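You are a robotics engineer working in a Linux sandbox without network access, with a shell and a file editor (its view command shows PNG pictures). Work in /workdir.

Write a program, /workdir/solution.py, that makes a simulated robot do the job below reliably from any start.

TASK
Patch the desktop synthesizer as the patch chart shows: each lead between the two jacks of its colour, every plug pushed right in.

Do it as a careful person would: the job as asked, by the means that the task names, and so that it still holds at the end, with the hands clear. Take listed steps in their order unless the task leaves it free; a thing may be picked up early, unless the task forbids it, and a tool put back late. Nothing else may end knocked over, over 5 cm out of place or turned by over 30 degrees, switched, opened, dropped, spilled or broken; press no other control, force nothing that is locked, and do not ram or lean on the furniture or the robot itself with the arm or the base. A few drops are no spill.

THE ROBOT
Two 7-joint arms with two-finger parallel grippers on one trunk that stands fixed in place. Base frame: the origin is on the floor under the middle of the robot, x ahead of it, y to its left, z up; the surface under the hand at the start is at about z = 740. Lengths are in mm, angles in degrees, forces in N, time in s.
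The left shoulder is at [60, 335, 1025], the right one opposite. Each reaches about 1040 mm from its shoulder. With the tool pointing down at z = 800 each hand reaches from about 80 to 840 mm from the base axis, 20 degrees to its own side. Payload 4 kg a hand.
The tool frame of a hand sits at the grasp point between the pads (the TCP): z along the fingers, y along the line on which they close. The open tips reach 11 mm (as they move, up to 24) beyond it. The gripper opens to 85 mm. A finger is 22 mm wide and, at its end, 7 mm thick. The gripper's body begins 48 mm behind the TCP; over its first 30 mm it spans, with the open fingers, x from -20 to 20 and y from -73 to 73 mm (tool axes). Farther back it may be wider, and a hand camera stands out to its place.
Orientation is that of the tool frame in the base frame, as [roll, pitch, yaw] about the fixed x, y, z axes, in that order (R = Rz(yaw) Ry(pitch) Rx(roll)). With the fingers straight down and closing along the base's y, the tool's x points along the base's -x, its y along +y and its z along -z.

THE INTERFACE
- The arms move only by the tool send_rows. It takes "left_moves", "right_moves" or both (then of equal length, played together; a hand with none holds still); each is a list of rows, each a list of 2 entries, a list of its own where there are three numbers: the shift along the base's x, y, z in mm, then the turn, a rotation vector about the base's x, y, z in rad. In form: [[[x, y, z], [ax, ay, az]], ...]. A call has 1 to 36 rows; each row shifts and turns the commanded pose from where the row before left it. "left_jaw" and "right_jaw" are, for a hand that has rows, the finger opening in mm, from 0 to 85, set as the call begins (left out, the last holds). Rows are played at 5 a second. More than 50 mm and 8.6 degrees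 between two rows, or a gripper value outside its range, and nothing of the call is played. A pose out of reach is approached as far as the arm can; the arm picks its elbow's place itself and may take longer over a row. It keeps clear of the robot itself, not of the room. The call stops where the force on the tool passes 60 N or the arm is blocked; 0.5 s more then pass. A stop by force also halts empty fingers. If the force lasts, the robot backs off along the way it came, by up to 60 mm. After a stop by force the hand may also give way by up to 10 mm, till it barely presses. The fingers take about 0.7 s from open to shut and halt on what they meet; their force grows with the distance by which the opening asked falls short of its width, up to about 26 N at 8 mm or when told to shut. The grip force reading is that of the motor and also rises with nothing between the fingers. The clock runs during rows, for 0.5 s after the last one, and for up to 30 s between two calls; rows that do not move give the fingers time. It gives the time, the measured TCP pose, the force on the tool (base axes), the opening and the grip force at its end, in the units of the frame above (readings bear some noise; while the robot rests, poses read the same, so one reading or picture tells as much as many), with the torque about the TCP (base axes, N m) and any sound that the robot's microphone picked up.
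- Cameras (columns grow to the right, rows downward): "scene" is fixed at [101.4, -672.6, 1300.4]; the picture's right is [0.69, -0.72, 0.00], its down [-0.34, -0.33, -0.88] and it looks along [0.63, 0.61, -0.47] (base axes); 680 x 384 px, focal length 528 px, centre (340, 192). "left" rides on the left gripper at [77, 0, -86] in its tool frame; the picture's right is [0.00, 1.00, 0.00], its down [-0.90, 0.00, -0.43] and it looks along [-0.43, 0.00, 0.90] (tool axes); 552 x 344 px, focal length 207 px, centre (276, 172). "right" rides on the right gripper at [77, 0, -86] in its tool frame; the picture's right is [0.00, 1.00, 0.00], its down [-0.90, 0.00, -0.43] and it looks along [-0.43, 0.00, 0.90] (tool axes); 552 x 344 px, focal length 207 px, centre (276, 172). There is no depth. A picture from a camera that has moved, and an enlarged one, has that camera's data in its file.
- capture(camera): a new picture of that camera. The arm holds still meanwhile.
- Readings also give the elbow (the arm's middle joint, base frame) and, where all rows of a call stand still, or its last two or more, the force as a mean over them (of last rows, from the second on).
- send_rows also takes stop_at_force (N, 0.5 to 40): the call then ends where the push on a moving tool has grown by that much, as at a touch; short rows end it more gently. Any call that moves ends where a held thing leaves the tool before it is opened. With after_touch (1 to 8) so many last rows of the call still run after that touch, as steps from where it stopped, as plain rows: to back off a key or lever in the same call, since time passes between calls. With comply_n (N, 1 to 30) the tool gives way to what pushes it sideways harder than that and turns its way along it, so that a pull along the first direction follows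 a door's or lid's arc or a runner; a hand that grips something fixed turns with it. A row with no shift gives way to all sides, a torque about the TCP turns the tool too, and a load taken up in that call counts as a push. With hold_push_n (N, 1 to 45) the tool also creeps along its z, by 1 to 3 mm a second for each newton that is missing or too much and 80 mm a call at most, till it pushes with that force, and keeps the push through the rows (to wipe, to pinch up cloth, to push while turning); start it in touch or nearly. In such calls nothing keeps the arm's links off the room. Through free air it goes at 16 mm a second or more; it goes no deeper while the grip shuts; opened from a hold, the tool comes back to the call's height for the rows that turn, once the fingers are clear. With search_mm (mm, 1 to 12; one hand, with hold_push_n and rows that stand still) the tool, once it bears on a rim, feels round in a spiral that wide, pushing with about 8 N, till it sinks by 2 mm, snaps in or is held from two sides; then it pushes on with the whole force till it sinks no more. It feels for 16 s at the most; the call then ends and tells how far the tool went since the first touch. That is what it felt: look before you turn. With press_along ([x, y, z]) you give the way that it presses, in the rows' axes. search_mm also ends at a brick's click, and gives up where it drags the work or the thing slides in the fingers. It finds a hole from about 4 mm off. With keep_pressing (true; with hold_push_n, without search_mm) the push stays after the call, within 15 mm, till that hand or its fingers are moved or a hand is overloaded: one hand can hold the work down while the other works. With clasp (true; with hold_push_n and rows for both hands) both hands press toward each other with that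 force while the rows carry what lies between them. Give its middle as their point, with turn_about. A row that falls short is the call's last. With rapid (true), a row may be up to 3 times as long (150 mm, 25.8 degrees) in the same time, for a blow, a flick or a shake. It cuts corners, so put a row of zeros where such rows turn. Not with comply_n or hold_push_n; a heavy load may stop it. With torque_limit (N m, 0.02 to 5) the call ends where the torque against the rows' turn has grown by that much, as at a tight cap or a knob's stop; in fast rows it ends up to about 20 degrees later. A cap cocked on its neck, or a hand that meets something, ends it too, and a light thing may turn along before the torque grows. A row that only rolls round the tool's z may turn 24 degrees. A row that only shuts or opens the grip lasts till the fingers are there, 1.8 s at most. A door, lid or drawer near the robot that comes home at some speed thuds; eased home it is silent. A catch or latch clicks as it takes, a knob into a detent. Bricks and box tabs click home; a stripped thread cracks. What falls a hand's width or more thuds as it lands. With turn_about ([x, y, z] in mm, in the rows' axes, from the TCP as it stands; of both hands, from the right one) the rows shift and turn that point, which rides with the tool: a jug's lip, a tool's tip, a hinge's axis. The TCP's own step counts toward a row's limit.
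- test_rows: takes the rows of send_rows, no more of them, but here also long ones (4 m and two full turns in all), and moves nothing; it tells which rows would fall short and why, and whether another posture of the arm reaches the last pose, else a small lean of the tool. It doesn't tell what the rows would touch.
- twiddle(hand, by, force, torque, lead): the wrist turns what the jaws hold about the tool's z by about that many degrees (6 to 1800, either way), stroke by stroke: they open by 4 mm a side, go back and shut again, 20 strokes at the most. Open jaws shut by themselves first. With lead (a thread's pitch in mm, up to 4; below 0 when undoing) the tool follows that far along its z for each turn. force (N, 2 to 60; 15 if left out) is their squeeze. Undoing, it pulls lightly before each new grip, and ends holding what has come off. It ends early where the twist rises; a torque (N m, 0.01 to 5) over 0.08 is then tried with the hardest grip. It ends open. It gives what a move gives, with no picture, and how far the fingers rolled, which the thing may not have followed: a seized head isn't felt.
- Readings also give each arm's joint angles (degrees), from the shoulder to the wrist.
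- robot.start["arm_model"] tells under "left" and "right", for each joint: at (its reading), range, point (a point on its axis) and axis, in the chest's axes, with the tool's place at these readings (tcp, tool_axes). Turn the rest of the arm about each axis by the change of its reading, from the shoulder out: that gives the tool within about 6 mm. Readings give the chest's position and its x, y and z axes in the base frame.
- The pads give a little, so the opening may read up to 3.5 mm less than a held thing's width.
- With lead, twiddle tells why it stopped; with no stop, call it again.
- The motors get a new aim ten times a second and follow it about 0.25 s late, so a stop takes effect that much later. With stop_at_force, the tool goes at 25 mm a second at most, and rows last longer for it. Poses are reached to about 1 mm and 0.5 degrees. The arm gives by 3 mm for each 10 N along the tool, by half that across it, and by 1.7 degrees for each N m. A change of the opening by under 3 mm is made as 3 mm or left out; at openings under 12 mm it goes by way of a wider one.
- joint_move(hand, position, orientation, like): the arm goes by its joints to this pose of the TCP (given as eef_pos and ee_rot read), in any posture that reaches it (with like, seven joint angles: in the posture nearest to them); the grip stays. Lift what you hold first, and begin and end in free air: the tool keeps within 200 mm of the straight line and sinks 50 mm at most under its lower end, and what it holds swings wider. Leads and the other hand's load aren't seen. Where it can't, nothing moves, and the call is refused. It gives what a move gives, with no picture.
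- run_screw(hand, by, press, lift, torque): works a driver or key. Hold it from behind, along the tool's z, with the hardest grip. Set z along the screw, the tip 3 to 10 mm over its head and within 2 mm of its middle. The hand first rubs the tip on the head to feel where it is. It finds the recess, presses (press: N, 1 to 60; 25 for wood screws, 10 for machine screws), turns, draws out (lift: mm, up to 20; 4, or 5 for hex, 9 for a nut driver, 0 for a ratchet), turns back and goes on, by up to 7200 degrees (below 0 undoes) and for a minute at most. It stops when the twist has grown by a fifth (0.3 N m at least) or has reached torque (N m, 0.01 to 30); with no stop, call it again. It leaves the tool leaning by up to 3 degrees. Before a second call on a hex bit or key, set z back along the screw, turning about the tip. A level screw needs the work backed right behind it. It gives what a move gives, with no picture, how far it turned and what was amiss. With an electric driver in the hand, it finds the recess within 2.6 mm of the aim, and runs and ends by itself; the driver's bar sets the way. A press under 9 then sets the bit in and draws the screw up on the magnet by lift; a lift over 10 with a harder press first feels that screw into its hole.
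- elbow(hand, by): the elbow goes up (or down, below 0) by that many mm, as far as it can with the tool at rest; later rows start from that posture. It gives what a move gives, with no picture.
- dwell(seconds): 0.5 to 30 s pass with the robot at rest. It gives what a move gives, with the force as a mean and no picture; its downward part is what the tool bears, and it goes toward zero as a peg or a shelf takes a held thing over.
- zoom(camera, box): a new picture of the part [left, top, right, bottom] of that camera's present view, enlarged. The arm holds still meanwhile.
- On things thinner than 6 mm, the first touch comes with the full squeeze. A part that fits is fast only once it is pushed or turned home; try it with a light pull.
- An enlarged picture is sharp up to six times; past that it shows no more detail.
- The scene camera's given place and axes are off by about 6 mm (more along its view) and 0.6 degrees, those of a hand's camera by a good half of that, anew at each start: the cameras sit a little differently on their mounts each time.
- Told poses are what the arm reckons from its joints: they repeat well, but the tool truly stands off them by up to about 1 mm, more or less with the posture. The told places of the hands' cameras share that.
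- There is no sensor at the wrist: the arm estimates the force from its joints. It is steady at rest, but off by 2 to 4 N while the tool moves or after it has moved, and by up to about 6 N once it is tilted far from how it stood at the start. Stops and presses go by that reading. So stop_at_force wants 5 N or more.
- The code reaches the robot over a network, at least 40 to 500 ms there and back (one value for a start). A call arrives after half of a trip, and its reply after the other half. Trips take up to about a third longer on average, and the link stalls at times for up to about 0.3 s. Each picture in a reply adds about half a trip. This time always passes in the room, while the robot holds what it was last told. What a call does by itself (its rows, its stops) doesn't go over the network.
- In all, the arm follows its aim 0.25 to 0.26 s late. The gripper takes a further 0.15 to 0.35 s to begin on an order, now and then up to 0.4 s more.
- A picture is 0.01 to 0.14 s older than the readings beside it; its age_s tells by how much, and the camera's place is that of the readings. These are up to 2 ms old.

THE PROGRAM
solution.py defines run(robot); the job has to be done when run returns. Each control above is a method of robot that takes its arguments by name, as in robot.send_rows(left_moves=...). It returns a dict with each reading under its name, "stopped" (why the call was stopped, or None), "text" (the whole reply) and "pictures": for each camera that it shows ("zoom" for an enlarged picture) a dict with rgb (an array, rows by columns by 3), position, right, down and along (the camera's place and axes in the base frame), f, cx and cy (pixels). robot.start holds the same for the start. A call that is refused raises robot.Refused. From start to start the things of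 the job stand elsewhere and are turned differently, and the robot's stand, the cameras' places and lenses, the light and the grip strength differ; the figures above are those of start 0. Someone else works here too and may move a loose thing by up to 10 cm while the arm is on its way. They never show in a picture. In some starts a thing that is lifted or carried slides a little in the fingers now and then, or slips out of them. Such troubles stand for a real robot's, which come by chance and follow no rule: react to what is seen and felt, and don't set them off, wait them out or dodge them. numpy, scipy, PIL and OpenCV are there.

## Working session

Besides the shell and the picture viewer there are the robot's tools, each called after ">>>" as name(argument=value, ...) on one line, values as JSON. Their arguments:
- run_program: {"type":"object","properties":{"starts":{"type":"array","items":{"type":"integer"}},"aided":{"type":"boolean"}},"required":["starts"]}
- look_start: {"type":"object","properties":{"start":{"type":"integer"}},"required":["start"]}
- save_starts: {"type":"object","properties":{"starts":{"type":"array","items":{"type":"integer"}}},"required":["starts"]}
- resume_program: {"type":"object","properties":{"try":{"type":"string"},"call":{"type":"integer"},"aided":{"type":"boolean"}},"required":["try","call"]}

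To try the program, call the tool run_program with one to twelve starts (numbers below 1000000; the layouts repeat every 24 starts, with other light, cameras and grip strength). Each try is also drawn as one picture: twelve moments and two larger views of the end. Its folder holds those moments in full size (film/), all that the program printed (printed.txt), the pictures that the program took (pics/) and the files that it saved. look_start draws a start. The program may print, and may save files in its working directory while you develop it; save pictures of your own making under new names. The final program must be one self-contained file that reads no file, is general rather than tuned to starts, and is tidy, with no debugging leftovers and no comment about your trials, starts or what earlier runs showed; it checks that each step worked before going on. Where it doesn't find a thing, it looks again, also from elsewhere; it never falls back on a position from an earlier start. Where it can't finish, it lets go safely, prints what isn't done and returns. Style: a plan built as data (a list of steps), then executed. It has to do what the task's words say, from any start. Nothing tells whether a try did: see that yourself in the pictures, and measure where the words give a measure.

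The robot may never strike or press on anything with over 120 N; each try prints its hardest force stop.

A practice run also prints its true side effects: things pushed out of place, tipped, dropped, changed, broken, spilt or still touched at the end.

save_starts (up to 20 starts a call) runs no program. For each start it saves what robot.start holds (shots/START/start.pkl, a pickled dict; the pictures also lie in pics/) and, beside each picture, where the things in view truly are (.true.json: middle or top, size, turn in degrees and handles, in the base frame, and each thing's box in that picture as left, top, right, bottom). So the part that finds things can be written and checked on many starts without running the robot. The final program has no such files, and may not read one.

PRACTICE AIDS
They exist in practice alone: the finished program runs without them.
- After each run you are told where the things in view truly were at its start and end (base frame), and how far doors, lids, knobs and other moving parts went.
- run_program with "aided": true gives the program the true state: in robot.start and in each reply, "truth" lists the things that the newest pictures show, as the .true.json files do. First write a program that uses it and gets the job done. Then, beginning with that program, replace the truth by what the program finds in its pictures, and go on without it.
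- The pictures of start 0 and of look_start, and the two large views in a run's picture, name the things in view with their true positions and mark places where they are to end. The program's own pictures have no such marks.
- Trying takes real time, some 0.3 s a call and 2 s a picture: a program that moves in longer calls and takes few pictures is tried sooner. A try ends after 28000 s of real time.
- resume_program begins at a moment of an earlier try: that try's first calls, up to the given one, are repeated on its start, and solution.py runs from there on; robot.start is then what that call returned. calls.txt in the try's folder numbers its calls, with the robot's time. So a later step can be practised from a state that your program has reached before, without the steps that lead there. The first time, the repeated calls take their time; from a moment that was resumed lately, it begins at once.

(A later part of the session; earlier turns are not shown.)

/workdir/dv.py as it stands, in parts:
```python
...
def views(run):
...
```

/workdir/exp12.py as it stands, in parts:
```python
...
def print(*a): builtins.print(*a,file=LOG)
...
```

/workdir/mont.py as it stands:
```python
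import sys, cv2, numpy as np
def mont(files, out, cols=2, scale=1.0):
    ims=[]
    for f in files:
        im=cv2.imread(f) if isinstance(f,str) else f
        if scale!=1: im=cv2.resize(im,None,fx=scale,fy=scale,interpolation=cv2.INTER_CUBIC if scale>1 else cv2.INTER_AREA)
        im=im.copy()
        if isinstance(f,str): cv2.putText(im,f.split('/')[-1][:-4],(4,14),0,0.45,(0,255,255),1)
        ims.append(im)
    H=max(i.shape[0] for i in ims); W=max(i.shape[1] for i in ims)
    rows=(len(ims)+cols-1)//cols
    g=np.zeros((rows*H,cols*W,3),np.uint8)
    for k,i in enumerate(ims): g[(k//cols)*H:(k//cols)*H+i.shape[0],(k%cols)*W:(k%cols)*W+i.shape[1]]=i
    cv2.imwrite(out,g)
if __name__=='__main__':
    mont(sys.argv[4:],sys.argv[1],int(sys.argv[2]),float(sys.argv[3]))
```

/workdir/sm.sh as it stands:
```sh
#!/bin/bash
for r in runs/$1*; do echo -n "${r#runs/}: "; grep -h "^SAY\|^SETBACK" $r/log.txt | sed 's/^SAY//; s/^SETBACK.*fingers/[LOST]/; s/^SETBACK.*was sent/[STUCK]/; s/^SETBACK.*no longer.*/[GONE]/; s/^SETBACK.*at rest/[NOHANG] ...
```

```bash
cd /workdir && sed -n 240,290p s3_job.py && cat s1_vision.py
```

```text
        """Pose at which the free plug dangles at the hang point, given how the cable leaves the hand."""
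        azimuth, grip = -25 * SIDE[hand], self.held[hand]
        axes = leaning(azimuth)
        cable = -axes @ grip.axis
        bend = (np.degrees(np.arctan2(cable @ heading(azimuth), -cable[2])) + 90) % 360 - 90
        out, down = (np.interp(bend, (-90, 0, 90, 180), arc) for arc in ((-90, 0, 90, 50), (335, 389, 335, 272)))
        return self.hang_point(hand) + [-out, 0, down] - axes @ grip.centre, axes

    def catch_pose(self, hand, point, back=0., up=0.):
        azimuth = -52 * SIDE[hand]
        return point - leaning(azimuth) @ UPRIGHT.centre - back * heading(azimuth) + up * UP, leaning(azimuth)

    def watch_hanging(self, colour, guess):
        """The plug that dangles near the guess, once it has stopped swinging."""
        last, misses = None, 0
        for count in range(12):
            self.arms.wait(0.5 if last else 2.5 + 2 * misses)
            self.check_grips()
            plug = hanging_plug(self.maps([self.arms.look(hand, guess, 150) for hand in SIDE], colour), guess)
            note('hanging', colour, plug, 'off', plug.centre - guess)  #dev
            if plug.score > 0.35 and last and np.linalg.norm(plug.centre - last.centre) < 2:
                if count > 4: say('swing', count)  #dev
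                return plug
            last, misses = (plug, misses) if plug.score > 0.35 else (None, misses + 1)
            if misses > 3:
                break
        raise Trouble(f'the hanging {colour} plug was not seen at rest')

    def catch(self, colour):
        arms = self.arms
        holder, = self.held
        hand, hanging = OTHER[holder], self.hang_pose(holder)
        if not arms.is_at(holder, *hanging):
            arms.move({holder: [hanging]}, easing=5)
        guess = self.hang_point(holder) + arms.pose(holder)[0] - hanging[0]
        back, up = WATCHING[self.setbacks[colour] % len(WATCHING)]
        self.go({hand: [self.catch_pose(hand, guess, back, up)]}, jaws={hand: 46})
        plug = self.watch_hanging(colour, guess)
        self.go({hand: [self.catch_pose(hand, plug.centre, 45, 10), self.catch_pose(hand, plug.centre)]}, 25)
        arms.grip(hand, 0)
        position, axes = arms.pose(hand)
        self.held[hand] = Grip((plug.centre - position) @ axes * [1, 0, 1], unit(plug.axis @ axes * [1, 0, 1]), True)
        self.check_grips()

    def ready_pose(self, side):
        return self.near_synth(-70, 80 * side, 225), leaning(-25 * side, 25)

    def take_anew(self, colour, hand):
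        """Lets a plug that lies awkwardly in the fingers dangle from the other hand, and catches it."""
        arms, holder = self.arms, OTHER[hand]
        position, axes = self.hang_pose(holder)
"""Patches the desktop synthesizer as its patch chart shows.

One hand lifts a lead by a plug, the other catches the plug that dangles, and each
pushes its plug into the jack that the chart marks with the lead's colour.
Lengths are in mm, angles in degrees, forces in N.
"""
from collections import Counter, namedtuple

import cv2
import numpy as np
from scipy.optimize import least_squares
from scipy.spatial.transform import Rotation, Slerp

UP = np.array([0., 0., 1.])

# The synthesizer: jacks about its middle, front row first, each row from the left.
JACKS = np.array([[x, 157.5 - 35 * column, 0] for x in (-60, -12) for column in range(10)])
PANEL_OVER_BOARD, PANEL_OVER_TABLE = 46.0, 60.0
PANEL_GUESS = np.array([700., 80., 800.])

# A plug, measured from the middle of its body.
RADIUS, HALF_BODY, PIN = 6.0, 12.0, 14.0
TO_TIP = HALF_BODY + PIN

# The inner corner of an open fingertip on the camera's side, in the tool's axes.
OPEN_FINGERTIP = np.array([11., 41.4, 7.4])

# The chart: where it draws the jacks, on a sheet of 400 by 300, and its inks relative to the paper.
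CHART_JACKS = np.array([[57.3 + 31.75 * column, v] for v in (178.5, 133) for column in range(10)])
INKS = {'white': (1.02, 1.04, 1.06), 'green': (.25, .68, .35), 'yellow': (1.01, .88, .22),
        'red': (.87, .26, .24), 'pink': (1.04, .64, .86), 'orange': (1.01, .56, .22),
        'purple': (.57, .34, .82), 'blue': (.24, .42, .89)}
UNUSED_JACK = (.58, .59, .58)

Plug = namedtuple('Plug', 'centre axis score')


# ---------------------------------------------------------------- geometry

def unit(v):
    v = np.asarray(v, float)
    return v / np.linalg.norm(v, axis=-1, keepdims=True)


def ramp(x, low, high):
    return np.clip((x - low) / (high - low), 0, 1)


def about_z(angle):
    return Rotation.from_euler('z', angle, degrees=True).as_matrix()


def heading(angle):
    return about_z(angle)[:, 0]


def bearing(v):
    return float(np.degrees(np.arctan2(v[1], v[0])))


def grid(centre, yaw, half_x, half_y, step):
    """Level grid of points about a centre."""
    x, y = (np.arange(-round(h / step), round(h / step) + 1) * step for h in (half_x, half_y))
    local = np.stack(np.broadcast_arrays(x[:, None], y[None, :], 0.), -1)
    return np.asarray(centre) + local @ about_z(yaw).T


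class View:
    """A picture with its camera, corrected by an error: shift and turn on its mount, shift of its hand."""

    def __init__(self, picture, hand, tool, error):
        self.rgb = picture['rgb'].astype(np.float32)
        self.hand, self.tool, self.f = hand, tool, picture['f']
        self.middle = np.array([picture['cx'], picture['cy']])
        self.told = (np.array(picture['position'], float),
                     np.stack([picture['right'], picture['down'], picture['along']], 1))
        self.correct(error)

    def correct(self, error):
        eye, axes = self.told
        self.eye = eye + axes @ error[:3] + error[6:]
        self.axes = axes @ Rotation.from_rotvec(error[3:6], degrees=True).as_matrix()

    def project(self, points):
        q = (np.asarray(points) - self.eye) @ self.axes
        return self.middle + self.f * q[..., :2] / np.maximum(q[..., 2:], 1e-3)

    def rays(self, pixels):
        q = (np.asarray(pixels) - self.middle) / self.f
        return unit(np.concatenate([q, np.ones_like(q[..., :1])], -1) @ self.axes.T)

    def sample(self, points, image=None):
        """The picture's values at these places; NaN outside it."""
        image = self.rgb if image is None else image
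        pixels = np.clip(self.project(points) - 0.5, -9, 9999).astype(np.float32)
        count = pixels[..., 0].size
        block = np.resize(pixels, (-(-count // 1024), 1024, 2))
        values = cv2.remap(image, block, None, cv2.INTER_LINEAR, borderValue=(np.nan,) * 4)
        return values.reshape(-1, image.shape[2])[:count].reshape(*pixels.shape[:-1], -1)


# ---------------------------------------------------------------- the synthesizer

def find_panel(views):
    """Rough middle and yaw of a dark panel between two red cheeks, or None."""
    best, pose = 1.3, None
    for yaw in range(-14, 15, 2):
        points = grid(PANEL_GUESS, yaw, 260, 480, 2.)
        red, dark = [], []
        for view in views:
            rgb = view.sample(points)
            light = rgb.sum(-1) + 10
            red.append(ramp(rgb[..., 0] / light, 0.45, 0.55))
            dark.append(ramp(light / np.nanpercentile(light, 90), 0.75, 0.6)
                        * ramp(np.ptp(rgb, axis=-1) / (rgb.max(-1) + 5), 0.5, 0.4))
        red, dark = (np.nan_to_num(np.fmax.reduce(np.array(m))) for m in (red, dark))
        cheek = cv2.blur(red, (4, 94)) - 0.5 * cv2.blur(red, (4, 120))
        score = 2 * np.minimum(np.roll(cheek, 92, 1), np.roll(cheek, -92, 1)) + cv2.blur(dark, (176, 94))
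        if score.max() > best:
            best, pose = score.max(), (points[np.unravel_index(score.argmax(), score.shape)], yaw)
    return pose


def jack_response(view, points, step):
    """How much each point of a grid looks like a dark hole in a nut."""
    r = np.hypot(*np.mgrid[-8:8.01:step, -8:8.01:step])
    ring = (ramp(r, 1.5, 2.3) * (1 - 0.65 * ramp(r, 5.1, 5.9))).astype(np.float32)
    grey = np.sqrt(view.sample(points).sum(-1))
    smooth = cv2.GaussianBlur(np.nan_to_num(grey), (0, 0), 0.5 / step)
    response = np.pad(cv2.matchTemplate(smooth, ring, cv2.TM_CCOEFF_NORMED), len(ring) // 2)
    response[cv2.dilate(np.isnan(grey).astype(np.uint8), np.ones_like(ring, np.uint8)) > 0] = 0
    return response


def find_jack_rows(views, centre, yaw, empty):
    """Middle and yaw at which the empty jacks fit the pictures, or None."""
    points = grid(centre, yaw, 110, 200, 0.5)
    response = np.max([jack_response(view, points, 0.5) for view in views], 0)
    response = np.clip(cv2.dilate(response, np.ones((7, 7), np.uint8)), 0, 1) ** 2
    dx, dy = np.mgrid[-25:25.1, -14:14.1]
    best, pose = 0.3, None
    for turn in np.arange(-4, 4.1, 0.5):
        jacks = JACKS[empty] @ about_z(turn).T
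        i = np.rint((dx[..., None] + jacks[:, 0] + 110) * 2).astype(int)
        j = np.rint((dy[..., None] + jacks[:, 1] + 200) * 2).astype(int)
        score = cv2.blur(response[i, j].mean(-1), (3, 3))
        k = np.unravel_index(score.argmax(), score.shape)
        if score[k] > best:
            best, pose = score[k], (centre + about_z(yaw) @ [dx[k], dy[k], 0], yaw + turn)
    return pose


def spot_jacks(view, jacks, within):
    """The empty jacks that show near where they are expected: {number: place}."""
    found = {}
    for number, jack in enumerate(jacks):
        if unit(view.eye - jack)[2] < 0.4:
            continue
        points = grid(jack, 0, 8 + within, 8 + within, 0.25)
        response = jack_response(view, points, 0.25)
        k = np.unravel_index(response.argmax(), response.shape)
        if response[k] > 0.72 and np.abs(points[k] - jack).max() < within - 0.5:
            found[number] = points[k]
    return found


def settle(views, centre, yaw, empty):
    """Middle and yaw refined on the empty jacks that show, or None where too few do."""
    expected = centre + JACKS @ about_z(yaw).T
    seen = [(number, place) for view in views for number, place in spot_jacks(view, expected, 4).items() if number in empty]
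    note('settle', [n for n, _ in seen])  #dev
    if len({number for number, _ in seen}) < 3:
        return None
    numbers, places = map(list, zip(*seen))
    x = least_squares(lambda x: (x[:2] + (JACKS[numbers] @ about_z(x[2]).T - places)[:, :2]).ravel(),
                      [*centre[:2], yaw], loss='soft_l1').x
    return np.r_[x[:2], centre[2]], x[2]


def spot_fingertips(view):
    """Inner corners of the open fingertips, dark against the board: [(true place, pixel)]."""
    position, axes = view.tool
    light = cv2.GaussianBlur(view.rgb.max(-1), (0, 0), 0.7)[..., None]
    y, z = np.mgrid[-12:12:0.2, -12:12:0.2]
    shifts = np.stack([0 * y, y, z], -1).reshape(-1, 1, 3)
    found = []
    for side in (1, -1):
        corner = OPEN_FINGERTIP * [1, side, 1]
        steps = []
        for along, outward in ((np.outer([1, 1.5, 2], [0, side, 0]), [0, 0, 0.45]),
                               (np.outer([3, 6, 9, 12, 15], [-1, 0, 0]), [0, -0.45 * side, 0])):
            outer, inner = (np.nan_to_num(view.sample(position + (corner + along + shifts + way) @ axes.T, light)[..., 0])
                            for way in (np.array(outward), -np.array(outward)))
            steps.append(((outer - inner) / (outer + inner + 20)).mean(-1))
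        score = sum(steps) + np.minimum(*steps)
        if score.max() > 0.8:
            found.append((position + axes @ corner, view.project(position + axes @ (corner + shifts[score.argmax(), 0]))))
    return found


def adjust(views, finger_views, centre, yaw):
    """Fits the panel's pose and the errors of both cameras to the jacks and fingertips seen."""
    expected = centre + JACKS @ about_z(yaw).T
    seen = [spot_jacks(view, expected, 16) for view in views]
    if any(sum(len(s) >= 4 for v, s in zip(views, seen) if v.hand == hand) < 2 for hand in ('left', 'right')):
        return None
    pixels = [view.project(np.reshape(list(s.values()), (-1, 3))) for view, s in zip(views, seen)]
    tips = [(view, place, pixel) for view in finger_views for place, pixel in spot_fingertips(view)]

    def off(view, places, pixel):
        distance = np.linalg.norm(places - view.eye, axis=-1, keepdims=True)
        error = ((view.project(places) - pixel) * distance / view.f / 0.25).ravel()
        return error / (1 + (error / 3) ** 2) ** 0.25

    def errors(x):
        return {'left': x[4:13], 'right': x[13:22]}

    def misfit(x):
        error = errors(x)
        jacks = x[:3] + JACKS @ about_z(x[3]).T
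        terms = [own / np.repeat([2.5, 0.3, 0.8], 3) for own in error.values()]
        for view, numbers, pixel, slack in zip(views, seen, pixels, x[22:].reshape(-1, 6)):
            view.correct(error[view.hand] + np.r_[0, 0, 0, slack])
            terms += [slack / np.repeat([0.05, 0.25], 3), off(view, jacks[list(numbers)], pixel)]
        for view, place, pixel in tips:
            view.correct(error[view.hand])
            terms.append(off(view, place + error[view.hand][6:], pixel))
        return np.concatenate(terms)

    x = least_squares(misfit, np.r_[centre, yaw, np.zeros(18 + 6 * len(views))]).x
    note('adjust', [len(s) for s in seen], len(tips), misfit(x)[-8:], x[:22], misfit(x).std())  #dev
    return (x[:3], x[3], errors(x)) if misfit(x).std() < 1.2 else None


# ---------------------------------------------------------------- the chart

def chart_corners(view):
    """Corners of the largest light sheet in a picture, top left to bottom right, or None."""
    light = cv2.threshold(cv2.GaussianBlur(view.rgb, (0, 0), 0.8).min(-1).astype(np.uint8), 0, 1, cv2.THRESH_OTSU)[1]
    for operation, size in ((cv2.MORPH_CLOSE, 5), (cv2.MORPH_OPEN, 25)):
        light = cv2.morphologyEx(light, operation, cv2.getStructuringElement(cv2.MORPH_ELLIPSE, (size, size)))
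    shapes = cv2.findContours(light, cv2.RETR_EXTERNAL, cv2.CHAIN_APPROX_SIMPLE)[0]
    hull = cv2.convexHull(max(shapes, key=cv2.contourArea)) if shapes else []
    if len(hull) < 5 or cv2.contourArea(hull) < 8000:
        return None
    corners = cv2.approxPolyN(hull.astype(np.float32), 4).reshape(-1, 2)
    if len(corners) != 4:
        return None
    rays = view.rays(corners + 0.5)
    downward = np.argsort(-rays[:, 2] / rays[:, 0])
    return corners[[k for edge in (downward[:2], downward[2:]) for k in sorted(edge, key=lambda k: -bearing(rays[k]))]]


def read_chart(view):
    """({colour: its two jacks}, the paper's colour), or None where the chart isn't clear."""
    corners = chart_corners(view)
    if corners is None:
        return None
    warp = cv2.getPerspectiveTransform(corners, np.float32([[0, 0], [400, 0], [0, 300], [400, 300]]))
    sheet = cv2.warpPerspective(view.rgb, warp, (400, 300))
    v, u = np.mgrid[:300, :400]
    terms = np.stack([np.ones_like(u), u, v, u * u, u * v, v * v], -1).astype(float)
    paper = margin = (abs(u - 200) > 168) | (abs(v - 120) > 94)
    for _ in range(12):
        white = np.maximum(terms @ np.linalg.lstsq(terms[paper], sheet[paper], rcond=None)[0], 1)
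        paper = margin & ((sheet / white).mean(-1) > 0.975) & ((sheet / white).min(-1) > 0.9)
    names, inks = [*INKS, None], np.array([*INKS.values(), UNUSED_JACK])
    distance = np.linalg.norm(cv2.blur(sheet / white, (7, 7))[:, :, None] - inks, axis=-1)
    share = np.tile(np.linspace(0, 1, 10), 2)[:, None]
    ends = np.stack(np.meshgrid(*[np.arange(-10, 11, 2)] * 4), -1).reshape(-1, 1, 4)
    u, v = np.rint(CHART_JACKS + ends[..., :2] * (1 - share) + ends[..., 2:] * share).astype(int).transpose(2, 0, 1)
    best = distance.min(-1)[v, u].mean(-1).argmin()
    patch = {}
    for number, marker in enumerate(distance[v[best], u[best]]):
        if marker.min() > 0.3:
            return None
        patch.setdefault(names[marker.argmin()], []).append(number)
    patch.pop(None, None)
    complete = patch and all(len(pair) == 2 for pair in patch.values())
    return (patch, np.median(white, (0, 1))) if complete else None


# ---------------------------------------------------------------- plugs

# Outline of a plug as (along the pin, across): body sides, strain relief, front rim, rear rim.
SIDES = np.array([(s, k * r) for s, r in [(10, 6), (6, 6), (2, 6), (-2, 6), (-6, 6), (-10, 6), (-15, 3.7), (-18, 3.2)]
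                  for k in (-1, 1)])
RIMS = np.array([(12, -4), (12, -1.5), (12, 1.5), (12, 4), (-12, -5.1), (-12, 5.1)])
CORE = np.array([(s, x) for s in (-9, -3, 3, 9) for x in (-3, 0, 3)])
PARTS = np.array([0, 1] * 6 + [3, 4] * 2 + [2] * 4 + [3, 4])[:, None] == np.arange(5)


def chroma(rgb):
    r, g, b = np.moveaxis(np.asarray(rgb), -1, 0)
    return ((r - g) / 2 ** .5 + 1j * (r + g - 2 * b) / 6 ** .5) / (r + g + b + 0.03)


def colour_map(view, colour, paper):
    """Per pixel: two chroma values, the lightness, and the likeness to a lead's colour."""
    rgb = cv2.GaussianBlur(view.rgb, (0, 0), 0.8) / paper
    tint, light = chroma(rgb), rgb.mean(-1)
    if colour == 'white':
        like = ramp(abs(tint), 0.075, 0.04) * ramp(light, 0.2, 0.45)
    else:
        q = tint / chroma(INKS[colour])
        like = ramp(abs(np.angle(q)), 0.40, 0.22) * ramp(abs(q), 0.38, 0.6) * ramp(rgb.max(-1), 0.03, 0.08)
    return np.dstack([tint.real, tint.imag, 0.12 * np.log(light + 0.05), like]).astype(np.float32)


def outline(eye, centre, axis, gap):
    """Points in a plug's body, just inside its outline and just outside, as seen from the eye."""
    centre, axis = centre[..., None, :], axis[..., None, :]
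    sight = unit(centre - eye)
    across = unit(np.cross(axis, sight))
    ahead, depth = np.cross(sight, across), np.cross(across, axis)
    depth = depth * np.sign(np.sum(depth * ahead, -1, keepdims=True))

    def place(table):
        return centre + table[:, :1] * axis + table[:, 1:] * across

    end = np.sign(RIMS[:, :1])
    edge = np.concatenate([place(SIDES), place(RIMS) + end * depth * np.sqrt(RADIUS ** 2 - RIMS[:, 1:] ** 2)], -2)
    outward = np.concatenate([np.sign(SIDES[:, 1:]) * across, end * ahead], -2)
    return place(CORE), edge - gap * outward, edge + gap * outward


def plug_score(maps, centre, axis, gap):
    """How well plugs at these poses explain the pictures, about 0.5 to 0.8 for a true one."""
    total = 0
    for view, image in maps:
        core, inner, outer = (view.sample(points, image) for points in outline(view.eye, centre, axis, gap))
        own = core[..., :3].mean(-2, keepdims=True)
        step = np.linalg.norm(outer[..., :3] - own, axis=-1) - np.linalg.norm(inner[..., :3] - own, axis=-1)
        parts = np.nan_to_num(step / (abs(step) + 0.04)) @ (PARTS / PARTS.sum(0))
        total = total + np.nan_to_num(core[..., 3]).mean(-1) * (0.6 * parts.mean(-1) + 0.4 * parts.min(-1))
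    return total / len(maps)


def fit_plug(maps, centre, axis, shifts, tilts):
    """Refines a plug's pose; shifts and tilts span how far off its centre and axis may be."""
    shifts, tilts = np.reshape(shifts, (-1, 3)), np.reshape(tilts, (-1, 3))
    rng, k = np.random.default_rng(0), len(shifts)
    mean = np.zeros(k + len(tilts))
    spread = np.eye(len(mean))
    for gap in np.geomspace(2.0, 0.6, 9):
        x = rng.multivariate_normal(mean, spread, 400)
        score = plug_score(maps, centre + x[:, :k] @ shifts, unit(axis + x[:, k:] @ tilts), gap)
        best = x[np.argsort(-score)[:40]]
        mean, spread = best.mean(0), 1.5 * np.cov(best.T).reshape(spread.shape) + 0.05 * spread
    centre, axis = centre + mean[:k] @ shifts, unit(axis + mean[k:] @ tilts)
    return Plug(centre, axis, float(plug_score(maps, centre, axis, 1.5)))


def lying_plugs(maps, centre, half_x, half_y):
    """Plugs that lie level at the height of this centre and near it, the clearest first."""
    view, image = maps[0]
    points = grid(centre, 0, half_x, half_y, 1.5)
    like = np.nan_to_num(view.sample(points, image)[..., 3])
    x, y = np.mgrid[-18:19, -18:19] * 1.5
    angles, responses = np.arange(0, 360, 15), []
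    for angle in angles:
        c, s, _ = heading(angle)
        along, across = x * c + y * s, abs(y * c - x * s)
        inside = (abs(along) < 12) & (across < 5.5) | (along <= -12) & (along > -22) & (across < 2.5)
        around = ((abs(along + 1) < 21) & (across < 11) & ~((abs(along) < 14) & (across < 7.5))
                  & ~((along < 0) & (across < 5)))
        responses.append(cv2.filter2D(like, -1, (inside / inside.sum() - around / around.sum()).astype(np.float32)))
    response, turn, found = np.max(responses, 0), np.argmax(responses, 0), []
    for _ in range(5):
        k = np.unravel_index(response.argmax(), response.shape)
        if response[k] < 0.3:
            break
        response[np.linalg.norm(points - points[k], axis=-1) < 11] = 0
        axis = heading(angles[turn[k]])
        plug = max((fit_plug(maps, points[k], way * axis, 2 * np.eye(3)[:2], 0.15 * np.cross(UP, axis))
                    for way in (1, -1)), key=lambda p: p.score)
        if plug.score > 0.3 and all(np.linalg.norm(plug.centre - p.centre) > 10 for p in found):
            found.append(plug)
    return sorted(found, key=lambda p: -p.score)


def rim_height(view, jack):
    """How far the plug in a jack stands out, by the light rim round its top; None where no rim shows."""
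    light = np.log(view.rgb.sum(-1, keepdims=True) + 10)
    arc = np.array([heading(bearing(view.eye - jack) + angle) for angle in range(-50, 51, 10)])
    outs = np.arange(-4, 10, 0.1)
    rim, below = (view.sample(jack + radius * arc + (2 * HALF_BODY - down + outs[:, None, None]) * UP, light)[..., 0]
                  for radius, down in ((RADIUS - 0.7, 0.1), (RADIUS - 0.1, 1.8)))
    step = np.percentile(np.nan_to_num(rim - below), 35, axis=1)
    return float(outs[step.argmax()]) if step.max() > 0.55 else None


def hanging_plug(maps, guess):
    """The plug that hangs pin down near the guess."""
    level, upright = np.arange(-80, 81, 4.), np.arange(-48, 49, 4.)
    points = guess + np.stack(np.meshgrid(level, level, upright), -1).reshape(-1, 3)
    like = sum(np.nan_to_num(view.sample(points, image)[:, 3]) for view, image in maps)
    points = points[np.argsort(-like)[:6000]]
    score = plug_score(maps, points, np.tile(-UP, (len(points), 1)), 3.)
    return fit_plug(maps, points[score.argmax()], -UP, 2.5 * np.eye(3), 0.06 * np.eye(3)[:2])
```

```bash
cd /workdir && sed -n 286,325p s3_job.py && cat e8.py && cat e7.py && ./sm.sh 029 1500
```

```text
    def take_anew(self, colour, hand):
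        """Lets a plug that lies awkwardly in the fingers dangle from the other hand, and catches it."""
        arms, holder = self.arms, OTHER[hand]
        position, axes = self.hang_pose(holder)
        arms.move({holder: [(position - 90 * UP, axes)]}, 36)
        arms.move({hand: [self.catch_pose(hand, self.hang_point(holder), 30, 70)], holder: [(position, axes)]}, 30)
        arms.grip(hand, 46)
        del self.held[hand]
        self.catch(colour)

    def make_ready(self, colour):
        """Brings both plugs over the synthesizer, each in a grip to plug in from."""
        self.both(self.ready_pose, easing=5)
        self.check_grips()
        for hand in [hand for hand, grip in self.held.items() if not grip.handy]:
            self.take_anew(colour, hand)
            self.both(self.ready_pose, easing=5)
        self.follow_synth()

    # ---- plugging in

    def over(self, hand, jack, offset, grip=None):
        """Pose that holds the plug upright with its tip at an offset from a jack."""
        grip = grip or self.held[hand]
        tip = grip.centre + TO_TIP * grip.axis
        for turn in range(20, 51, 5):
            axes = leaning(-turn * SIDE[hand], np.degrees(np.arctan2(grip.axis[0], grip.axis[2])))
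            if stretch(hand, self.jacks[jack] - axes @ tip, axes) < 690:
                break
        return self.jacks[jack] + offset - axes @ tip, axes

    def depth(self, hand, jack):
        return (self.over(hand, jack, 0)[0] - self.arms.pose(hand)[0])[2]

    def waiting_way(self, hand, jack, busy):
        """Way to where a hand holds its plug while the other hand works at the busy jack."""
        apart = self.jacks[jack] - self.jacks[busy]
        aside = np.array([0, SIDE[hand] * max(0, 170 - abs(apart[1])), 0])
        waiting = aside + UP * np.sqrt(max(215 ** 2 - np.sum((apart + aside) ** 2), 60 ** 2))

RESUME = ('029_start102', 178)
def run(robot):
    job = Job(Counted(robot)); resumed(job); job.lead = 'white'; arms = job.arms
    def watch():
        r = robot.capture(camera='scene')
        P = sorted((t['name'][:2], *map(int, t['centre']), t['yaw']) for t in r['truth'] if 'plug' in t['name'] and t['centre'][1] > 280)
        note('WATCH', P); return P
    h = 'left'
    first = watch()
    job.bring(h, 10)
    way = 0.28 * unit((SHOULDER[h] - job.jacks[10]) * [1, 1, 0]) - UP
    for speed in [1.0] * 7 + [2.75] * 7:
        if not job.find_hole(h, 10): break
        n = round(18 / speed); z = arms.pose(h)[0][2]
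        arms.shift(h, [way * speed] * n)
        note('CYCLE', speed, arms.heard('snap'), arms.reading[h + '_force'])
        arms.shift(h, [(-n * speed * way - (z - arms.pose(h)[0][2] - 1) * UP) / 3] * 3)
        P = watch()
        if max(abs(a[1] - b[1]) for a, b in zip(P, first)) > 8: break
        arms.move({h: [job.over(h, 10, 5 * UP)]}, 3, 1)
        watch()

def run(robot):
    first = None
    for k in range(21):
        r = robot.capture(camera='scene')
        now = {}
        for t in r['truth']:
            if 'plug' in t['name']: now.setdefault(t['name'][:3], []).append([int(c) for c in t['centre'][:2]])
        note(k * 30, round(time.time() - _T0), {c: sorted(p) for c, p in sorted(now.items())})
        r = robot.dwell(seconds=30)
        if 'heard' in r['text']: note('HEARD', k * 30)
029_start100:  yel 9 pS18 h-0.3 yer 10 pS17 h-0.3 CAUGHT 142 pul 1 s 9 pS18 h-0.8 pur 11 pS19 h-0.4 CAUGHT 142 rel 9 pS16 h-0.2 rer 10 pS9 pS14 pS18 h-0.3 whr 11 pS15 h-0.3 CAUGHT 142 whl 9 pS16 h-0.3 orl -1 s 4 px23 px22 px22 px28 h?(2) AGAIN -18 0 orl 16 px23 px29 px35 px41 h?(2) AGAIN 20 0 orl 16 px24 px30 px36 px42 h?(2) AGAIN -10 -13 orl 16 px21 px28 px34 px40 h?(3) AGAIN -10 13 orl 16 px24 px29 px36 px40 h?(2) [NOHOLE] orl 0 s 8 pS13 pS18 h-0.6 orr 8 px15 pS14 pS18 h-0.2 bll 9 pS15 h-0.7 blr 9 pS19 h-0.7 CAUGHT 147 pir 4 s 13 pS19 h-0.3 pil 0 s 9 px23 px25 pS23 h0.0 grl 9 pS16 h-0.5 grr 6 px12 px16 px17 pS18 h2.6(3) RE px10 px13 px17 px20 h0.0 

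029_start101:  yel 8 pS14 pS20 h0.3 yer 9 px11 px10 pS13 pS17 h0.9(1) RE px8 px12 px15 px19 h-0.2 pul 8 pS13 pS18 h-0.3 pur 11 pS19 h0.0 rel 9 pS13 pS17 h-0.3 rer 9 px12 pS10 pS16 h-0.1 whr 10 pS18 h-0.2 whl 8 pS13 pS18 h0.1 orl 10 pS18 h0.0 CAUGHT 143 orr 9 pS12 pS16 h-0.3 bll 10 pS17 h-0.2 CAUGHT 141 blr 7 pS10 pS16 h0.0 pir 8 pS14 pS19 h0.4 pil 7 px13 px17 pS18 h0.2 CAUGHT 149 grl 11 pS13 pS18 h0.2 grr 8 px14 px17 pS17 h-0.3 

029_start102:  yel 10 pS16 h0.2 yer 10 px18 px21 px21 px23 h3.7(4) h4.7(5) RE px13 pS15 h-0.1 pul 8 pS14 pS20 h-0.3 pur 10 pS15 h-0.7 rel 9 pS16 h-0.4 rer 10 pS15 h-0.6 whr 11 pS20 h-0.1 CAUGHT 142 whl 10 pS15 h-0.3 THUD [GONE] [GONE] THUD [GONE] [GONE] SETBACK the green lead was not found SETBACK the green lead was not found SETBACK the green lead was not found SETBACK the green lead was not found THUD SETBACK the green lead was not found [GONE] [GONE] [GONE] [GONE] [GONE] SETBACK the blue lead was not found SETBACK the blue lead was not found SETBACK the blue lead was not found SETBACK the blue lead was not found SETBACK the blue lead was not found SETBACK the pink lead was not found SETBACK the pink lead was not found SETBACK the pink lead was not found SETBACK the pink lead was not found SETBACK the pink lead was not found 

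029_start103:  yel 2 s 11 pS25 h-0.2 CAUGHT 145 yer 10 pS16 h0.3 CAUGHT 142 pul 9 pS13 pS18 h0.0 pur 11 pS12 pS17 h0.0 rel 0 s 8 px19 px24 pS21 h0.0 rer 11 pS11 pS16 h0.2 whr 3 s 12 px16 px21 pS18 h0.2 whl 9 pS9 pS15 h0.0 orl 2 s 10 pS14 h0.2 orr 8 pS10 pS16 h0.1 bll 10 pS12 pS17 h0.1 blr 9 pS12 pS17 h-0.2 pir 9 pS15 h0.3 pil 3 s 10 pS13 pS17 h0.5 grl 4 s 12 pS17 h0.1 grr 8 pS12 pS15 h0.1 

029_start105:  yel 10 pS17 h-0.1 yer 10 px12 pS11 pS16 h0.1 pul 9 pS13 pS18 h-0.4 pur 3 s 12 pS12 pS16 h-0.5 rel 9 pS12 pS18 h0.3 rer 2 s 10 pS11 pS15 h-0.2 whr 2 s 10 pS10 pS15 h0.2 whl 9 pS10 pS15 h-0.1 orl 8 pS11 pS16 h-0.1 orr 9 pS18 h0.2 CAUGHT 149 bll 8 pS6 pS11 pS16 h-0.4 blr 10 pS12 pS16 h0.1 pir 9 pS12 pS18 h0.1 pil 1 s 9 px22 px26 px31 px34 h6.2 h6.0 RE pS12 pS17 h0.0 grl 11 pS13 pS20 h0.0 grr 6 px12 pS10 pS14 h-0.3 

029_start106:  yel 7 pS16 h-0.5 yer 9 pS15 h-0.4 CAUGHT 142 pul 8 pS16 h-0.2 pur 10 pS13 pS17 h-0.2 rel 7 pS18 h-0.4 rer 8 px9 px13 pS12 pS17 h-0.4 [NOHANG] whr 10 pS18 h-0.1 CAUGHT 143 whl 2 s 11 pS26 h0.1 CAUGHT 148 orl 7 pS18 h-0.3 orr 8 pS10 pS16 h0.0 bll 9 pS18 h-0.4 blr 1 s 10 px18 px20 pS17 h-0.5 pir 8 pS13 pS18 h0.4 pil 8 pS17 h-0.1 grl 9 pS17 h-0.7 grr 8 px13 px15 pS18 h-0.4 

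029_start96:  yel 8 pS10 pS15 h-0.3 yer 10 px14 px15 pS18 h1.5(2) RE px12 px14 px18 px22 h-0.4 pul 10 pS19 h-0.3 CAUGHT 146 pur 11 pS13 pS18 h-0.6 rel 2 s 9 pS9 pS16 h-0.5 rer 7 px12 pS10 pS15 h-0.9 whr 10 pS12 pS17 h-0.7 whl 7 px9 pS6 pS12 pS18 h0.3 orl 8 pS10 pS15 h-0.5 orr 10 pS13 pS18 h-0.9 bll -1 s 3 px19 px22 px24 px27 h?(9) AGAIN -18 0 bll 8 px16 px18 px15 px18 h?(3) AGAIN 20 0 bll 15 px20 px24 px29 px32 h?(5) AGAIN -10 -13 bll 15 px16 px21 px24 px29 h?(6) AGAIN -10 13 bll 15 px18 px23 px28 px31 h?(6) [NOHOLE] bll 1 s 10 pS10 pS14 h-0.6 blr 8 pS13 pS18 h-1.1 pir 10 pS14 pS19 h-0.5 pil 8 px14 px17 px21 px22 h0.2 CAUGHT 154 grl 0 s 11 pS20 h-0.7 grr 9 pS10 pS14 pS18 h-1.1 

029_start97:  yel 6 pS15 h0.1 yer 7 px14 pS13 pS17 h-0.6 pul 0 s 9 pS17 h-0.4 pur 10 pS15 h-0.3 rel 0 s 10 px25 pS20 h-0.3 rer 9 pS14 pS19 h-0.5 whr 10 pS19 h-0.2 whl 9 pS15 h-0.1 orl 10 pS15 h-0.3 orr 1 s 10 pS22 h-0.4 CAUGHT 149 bll 10 pS21 h-0.3 CAUGHT 143 blr 8 pS15 h-0.2 pir 8 pS18 h0.3 pil 0 s 9 pS16 h0.0 grl 10 pS16 h-0.1 grr 7 pS15 h-0.3 

029_start98:  yel 9 pS14 h-0.1 yer 8 px11 px14 px18 px22 h4.6(5) h5.3(6) RE px13 pS12 pS15 h-0.3 pul 9 pS16 h0.1 pur 11 pS12 pS17 h-0.5 rel 9 pS18 h-0.3 rer 10 pS11 pS16 h-0.5 whr 10 pS15 h0.0 CAUGHT 142 whl 8 pS14 pS19 h-0.3 THUD orl 10 pS14 h0.0 THUD orr 7 pS12 pS17 h-0.1 [GONE] [GONE] [GONE] SETBACK the green lead was not found SETBACK the green lead was not found SETBACK the green lead was not found SETBACK the green lead was not found SETBACK the green lead was not found [STUCK] CAUGHT 21 [STUCK] CAUGHT 20 [STUCK] CAUGHT 21 [STUCK] CAUGHT 20 [STUCK] CAUGHT 20 SETBACK the pink lead was not found SETBACK the pink lead was not found SETBACK the pink lead was not found SETBACK the pink lead was not found SETBACK the pink lead was not found 

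029_start99:  yel 8 pS14 h-0.4 yer 9 px12 px15 px15 pS19 h1.7(2) RE px10 px12 px16 px20 h0.9(1) pul 8 pS14 pS19 h-0.9 pur 11 pS22 h-0.2 CAUGHT 143 rel 1 s 8 pS19 h-0.6 rer 10 pS19 h-0.5 CAUGHT 143 whr 10 pS18 h0.0 whl 9 pS16 h-0.2 orl 9 pS16 h-0.2 orr 8 pS13 pS18 h-0.1 bll 12 pS20 h-0.6 blr 9 pS14 pS19 h-0.2 pir 10 pS15 h-0.1 pil 2 s 9 px19 pS21 h0.1 grl 3 s 11 px25 pS21 h-1.0 grr 7 px17 pS14 pS19 h0.0 
```

```bash
cd /workdir && ls runs/029_start98 runs/029_start98/film | head -40; cat dv.py; cat t23.py; ls shots/2 shots/2/pics
```

```text
runs/029_start98:
calls.txt
film
film.png
log.txt
pics
printed.txt
solution.py
states.pkl
views.pkl

runs/029_start98/film:
00_0s.png
01_47s.png
02_75s.png
03_115s.png
04_169s.png
05_214s.png
06_299s.png
07_372s.png
08_521s.png
09_715s.png
10_797s.png
11_931s.png
import os,sys,pickle,cv2,numpy as np
_d=os.getcwd(); os.chdir('/workdir/v'); sys.path.insert(0,'/workdir')
import solution as S
os.chdir(_d)
from mont import mont
def views(run):
    out=[]
    with open(f'/workdir/runs/{run}/views.pkl','rb') as f:
        while True:
            try: e=pickle.load(f)
            except EOFError: break
            pic=dict(e['pic'],rgb=cv2.imdecode(e['png'],1))
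            v=S.View(pic,e['hand'],e['poses'][e['hand']],np.r_[e['mount'],0,0,0][:9]); v.e=e; v.n=len(out); out.append(v)
    return out
def bgr(v,gain=1.0):
    im=np.clip(v.rgb[:,:,::-1]*gain,0,255).astype(np.uint8).copy(); cv2.putText(im,f"{v.n} {v.hand} {v.e['step']}",(4,14),0,0.5,(0,255,255),1); return im
def papers(V):
    return {v.hand:r[1] for v in V[2:8] for r in [S.read_chart(v)] if r}
if __name__=='__main__':
    run,cols,scale=sys.argv[1],int(sys.argv[2]),float(sys.argv[3]); V=views(run)
    idx=[k for a in sys.argv[4:] for k in (range(*map(int,a.split(':'))) if ':' in a else [int(a)]) if k<len(V)]
    mont([bgr(V[k]) for k in idx],'/workdir/v/a.png',cols,scale)
import sys,pickle
from dv import *
def state(run):
    out=[]
    with open(f'/workdir/runs/{run}/states.pkl','rb') as f:
        while True:
            try: out.append(pickle.load(f))
            except EOFError: return out
if __name__=='__main__':
  for run in sys.argv[1:]:
    V=views(run); st=state(run)[-1][1]
    jacks=st['centre']+S.JACKS@S.about_z(st['yaw']).T
    I=[v for v in V if v.e['step'].startswith('inspect')]
    for g in (I[:6],I[-6:]):
      print(run,g[0].n)
      T=[t for v in g for t in v.e['truth'] or [] if 'plug' in t['name']]
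      for c,js in st['patch'].items():
        M=[(v,S.colour_map(v,c,st['paper'][v.hand])) for v in g]
        for j in js:
            tz=[t['centre'][2]-809 for t in T if np.linalg.norm(np.array(t['centre'])[:2]-jacks[j][:2])<8]
            s=f'{c[:3]} {j:2d} {tz[0] if tz else "  ?":>4} | '
            ok=[]
            for m in M:
                px=m[0].project(jacks[j]+np.array([[0,0,0],[0,0,32.]]))
                if (px>15).all() and (px<[537,329]).all():
                    p=S.fit_plug([m],jacks[j]+14*S.UP,-S.UP,[3*S.UP,0.5*S.unit(np.cross(S.UP,m[0].eye-jacks[j]))],[])
                    s+=f'{p.centre[2]-jacks[j][2]-12:5.1f}/{p.score*10:1.0f} '; ok.append(m)
                else: s+='        '
            p=S.fit_plug(ok,jacks[j]+14*S.UP,-S.UP,np.diag([.5,.5,3]),[])
            print(s,'|',f'{p.centre[2]-jacks[j][2]-12:5.1f}/{p.score*10:1.0f}')
shots/2:
pics
start.pkl

shots/2/pics:
000_left.json
000_left.png
000_left.true.json
000_right.json
000_right.png
000_right.true.json
000_scene.json
000_scene.png
000_scene.true.json
```

>>> look_start(start=98)

```text
time: 0.0
left_eef_pos: [477.1, 259.7, 1022.3]
left_ee_rot: [180.0, -0.1, -180.0]
left_force: [0.0, 0.0, 0.0]
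left_torque: [0.0, 0.0, 0.0]
left_width: 85.2
left_grasp_force: 0.2
left_joint angles: [-18.9, 21.8, -40.2, 89.5, 14.4, 74.1, 156.7]
left_elbow: [202.1, 385.9, 1417.0]
right_eef_pos: [328.4, -552.7, 1066.4]
right_ee_rot: [180.0, 0.1, -179.9]
right_force: [0.0, 0.0, 0.0]
right_torque: [0.0, 0.0, 0.0]
right_width: 85.2
right_grasp_force: 0.1
right_joint angles: [-28.7, 5.5, 12.4, 97.1, -1.2, 77.5, -138.5]
right_elbow: [93.9, -355.1, 1444.0]
chest position: [0.0, 0.1, 1024.8]
chest axes: [[1.0, -0.0004, 0.0], [0.0004, 1.0, 0.0], [0.0, 0.0, 1.0]]
pictures: runs/034_start98/pics/000_scene.png, runs/034_start98/pics/000_right.png, runs/034_start98/pics/000_left.png
```

View /workdir/runs/034_start98/pics/000_scene.png

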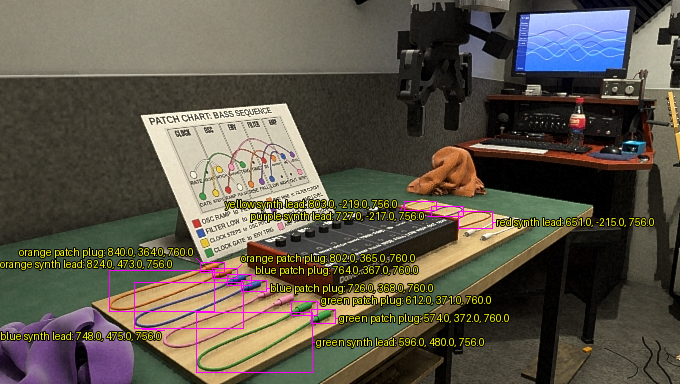

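```bash
cd /workdir && grep -n "=====\|THUD\|pic " runs/029_start98/log.txt | sed -n 1,200p | awk '{printf "%s | ", $0} END {print ""}' | cut -c1-3500
```

```text
1:===== find_synth | 6:  pic 0 left real 13 | 7:  pic 1 right real 14 | 8:===== read_the_chart | 12:  pic 2 left real 19 | 13:  pic 3 right real 21 | 15:===== measure_jacks | 19:  pic 4 left real 23 | 20:  pic 5 right real 24 | 23:  pic 6 left real 28 | 24:  pic 7 right real 29 | 27:  pic 8 left real 33 | 28:  pic 9 right real 34 | 31:  pic 10 left real 37 | 32:  pic 11 right real 37 | 34:===== find_leads | 38:  pic 12 left real 42 | 39:  pic 13 right real 47 | 43:===== pick yellow | 46:  pic 14 right real 63 | 51:===== catch yellow | 54:  pic 15 left real 89 | 55:  pic 16 right real 90 | 57:  pic 17 left real 93 | 58:  pic 18 right real 97 | 62:===== make_ready yellow | 66:  pic 19 left real 111 | 67:  pic 20 right real 112 | 70:===== plug_in yellow 1 | 74:  pic 21 left real 121 | 83:  pic 22 left real 148 | 88:===== plug_in yellow 12 | 91:  pic 23 right real 170 | 104:  pic 24 right real 206 | 107:  pic 25 right real 212 | 121:  pic 26 right real 244 | 126:===== pick purple | 129:  pic 27 right real 265 | 134:===== catch purple | 137:  pic 28 left real 296 | 138:  pic 29 right real 297 | 140:  pic 30 left real 299 | 141:  pic 31 right real 300 | 145:===== make_ready purple | 149:  pic 32 left real 311 | 150:  pic 33 right real 312 | 153:===== plug_in purple 5 | 157:  pic 34 left real 321 | 166:  pic 35 left real 345 | 171:===== plug_in purple 19 | 174:  pic 36 right real 365 | 185:  pic 37 right real 391 | 190:===== pick red | 193:  pic 38 right real 406 | 198:===== catch red | 201:  pic 39 left real 433 | 202:  pic 40 right real 434 | 204:  pic 41 left real 437 | 205:  pic 42 right real 438 | 209:===== make_ready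 red | 213:  pic 43 left real 450 | 214:  pic 44 right real 452 | 217:===== plug_in red 2 | 221:  pic 45 left real 459 | 230:  pic 46 left real 485 | 235:===== plug_in red 16 | 238:  pic 47 right real 504 | 249:  pic 48 right real 536 | 254:===== pick white | 257:  pic 49 right real 554 | 262:===== catch white | 265:  pic 50 left real 580 | 266:  pic 51 right real 581 | 268:  pic 52 left real 583 | 269:  pic 53 right real 584 | 273:===== make_ready white | 277:  pic 54 left real 597 | 278:  pic 55 right real 598 | 281:===== plug_in white 3 | 285:  pic 56 right real 607 | 293:  pic 57 right real 633 | 301:===== plug_in white 10 | 304:  pic 58 left real 658 | 315:  pic 59 left real 682 | 320:===== pick orange | 323:  pic 60 left real 699 | 329:SAY THUD | 330:===== catch orange | 333:  pic 61 left real 813 | 334:  pic 62 right real 816 | 336:  pic 63 left real 833 | 337:  pic 64 right real 836 | 341:===== make_ready orange | 345:  pic 65 left real 889 | 346:  pic 66 right real 891 | 349:===== plug_in orange 4 | 353:  pic 67 left real 912 | 362:  pic 68 left real 977 | 368:SAY THUD | 369:===== plug_in orange 17 | 372:  pic 69 right real 1051 | 383:  pic 70 right real 1098 | 388:===== pick blue | 391:  pic 71 left real 1175 | 396:===== pick pink | 399:  pic 72 left real 1238 | 404:===== pick green | 407:  pic 73 left real 1313 | 412:===== pick green | 416:  pic 74 left real 1357 | 417:  pic 75 right real 1360 | 423:  pic 76 left real 1387 | 424:  pic 77 right real 1391 | 430:  pic 78 left real 1411 | 431:  pic 79 right real 1415 | 438:===== pick green | 442:  pic 80 left real 1460 | 443:  pic 81 right real 1463 | 449:  pic 82 left real 1496 | 450:  pic 83 right real 1500 | 456:  pic 84 left real 1522 | 457:  pic 85 right real 1525 | 464:===== pick green | 468:  pic 86 left real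 1566 | 469:  pic 87 right real 1570 | 475:  pic 88 le
```

```bash
cd /workdir && sed -n 316,345p runs/029_start98/log.txt | cut -c1-330; python3 - <<'E'
from dv import *
V=views('029_start98')
for v in V[12:66]:
    T=[(t['name'][:3],*map(int,t['centre']),int(t['yaw'])) for t in v.e['truth'] or [] if t['name'][:3] in('blu','gre','ora') ]
    if T: print(v.n,v.e['step'],v.e['time'],sorted(T))
E
python3 dv.py 029_start98 2 1 12 60 61 62
```

```text
SAY h-0.3
   t 352.8 l [680.5, 292.7, 833.2] [179.9, 36.1, 160.1] F [-1.8, -1.1, -0.3] w 19.7 q [-36, 55, -54, 104, 95, 24, 123]
   t 358.6 l [640.8, 306.7, 952.6] [179.8, 36.1, 160.0] F [-2.3, -2.1, -1.9] w 19.7 q [-48, 45, -71, 105, 68, 33, 146]
   t 360.4 l [539.4, 348.1, 1019.1] [-179.8, 25.1, -180.0] F [-1.7, -2.4, -2.1] w 19.7 q [-59, 30, -82, 106, 48, 52, 140]
===== pick orange
call 192
   t 366.4 l [778.6, 427.1, 821.2] [179.9, -54.7, -69.5] F [-3.7, -0.1, 0.2] w 29.5 q [-37, 87, -57, 26, 2, 79, 96]
  pic 60 left real 699
pick orange left (False, 35.0) Plug(centre=array([801.27, 367.43, 759.61]), axis=array([-0.01, -1.  ,  0.  ]), score=0.7545100046480085) [Plug(centre=array([801.72, 366.49, 759.61]), axis=array([-0.05, -1.  ,  0.  ]), score=0.7720275257617718)]
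   t 369.2 l [794.2, 382.4, 776.7] [-180.0, -55.3, -68.8] F [-5.9, -0.2, -0.1] w 29.5 q [-35, 90, -56, 30, 2, 71, 96]
   t 372.3 l [745.4, 285.5, 1191.8] [179.8, -55.1, -68.5] F [-5.7, -1.2, -1.8] w 11.3 q [-29, 56, -60, 28, -3, 87, 66]
   t 379.4 l [501.0, 238.7, 1221.4] [-179.9, 35.2, 154.9] F [-2.5, -0.9, 0.1] w 10.8 q [-69, 30, -116, 88, 38, 71, 162]
   !! None ['heard: thud, thud']
SAY THUD
===== catch orange
call 198
   t 382.0 r [503.1, 146.8, 1054.4] [-180.0, 35.0, -127.9] F [0.6, 0.5, -0.1] w 46.1 q [6, 47, -80, 82, 67, 59, 142]
  pic 61 left real 813
  pic 62 right real 816
hanging orange Plug(centre=array([568.52, 244.33, 931.05]), axis=array([ 0.01, -0.02, -1.  ]), score=0.772481843928496) off [ 0.74 13.33 -1.29]
  pic 63 left real 833
  pic 64 right real 836
hanging orange Plug(centre=array([568.43, 244.23, 931.49]), axis=array([-0.  , -0.02, -1.  ]), score=0.775692997475465) off [ 0.65 13.23 -0.85]
   t 390.2 r [562.6, 235.1, 954.0] [180.0, 34.9, -127.9] F [0.3, 2.3, 1.4] w 46.1 q [20, 61, -70, 68, 75, 54, 144]
   t 391.7 r [561.3, 235.2, 954.2] [-180.0, 34.8, -127.9] F [-0.4, 2.4, 0.9] w 11.3 q [20, 61, -69, 68, 75, 54, 144]
===== make_ready orange
call 207
   t 394.2 l [631.4, 213.1, 1023.3] [179.8, 25.3, 154.7] F [-1.7, -0.6, -1.0] w 10.8 q [-33, 44, -77, 86, 52, 60, 157]
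   t 394.2 r [628.3, 52.9, 1026.0] [-179.7, 25.0, -155.0] F [0.1, 2.0, -0.5] w 11.3 q [9, 51, -68, 63, 63, 73, 138]
  pic 65 left real 889Traceback (most recent call last):
  File "<stdin>", line 4, in <module>
KeyError: 'yaw'
```

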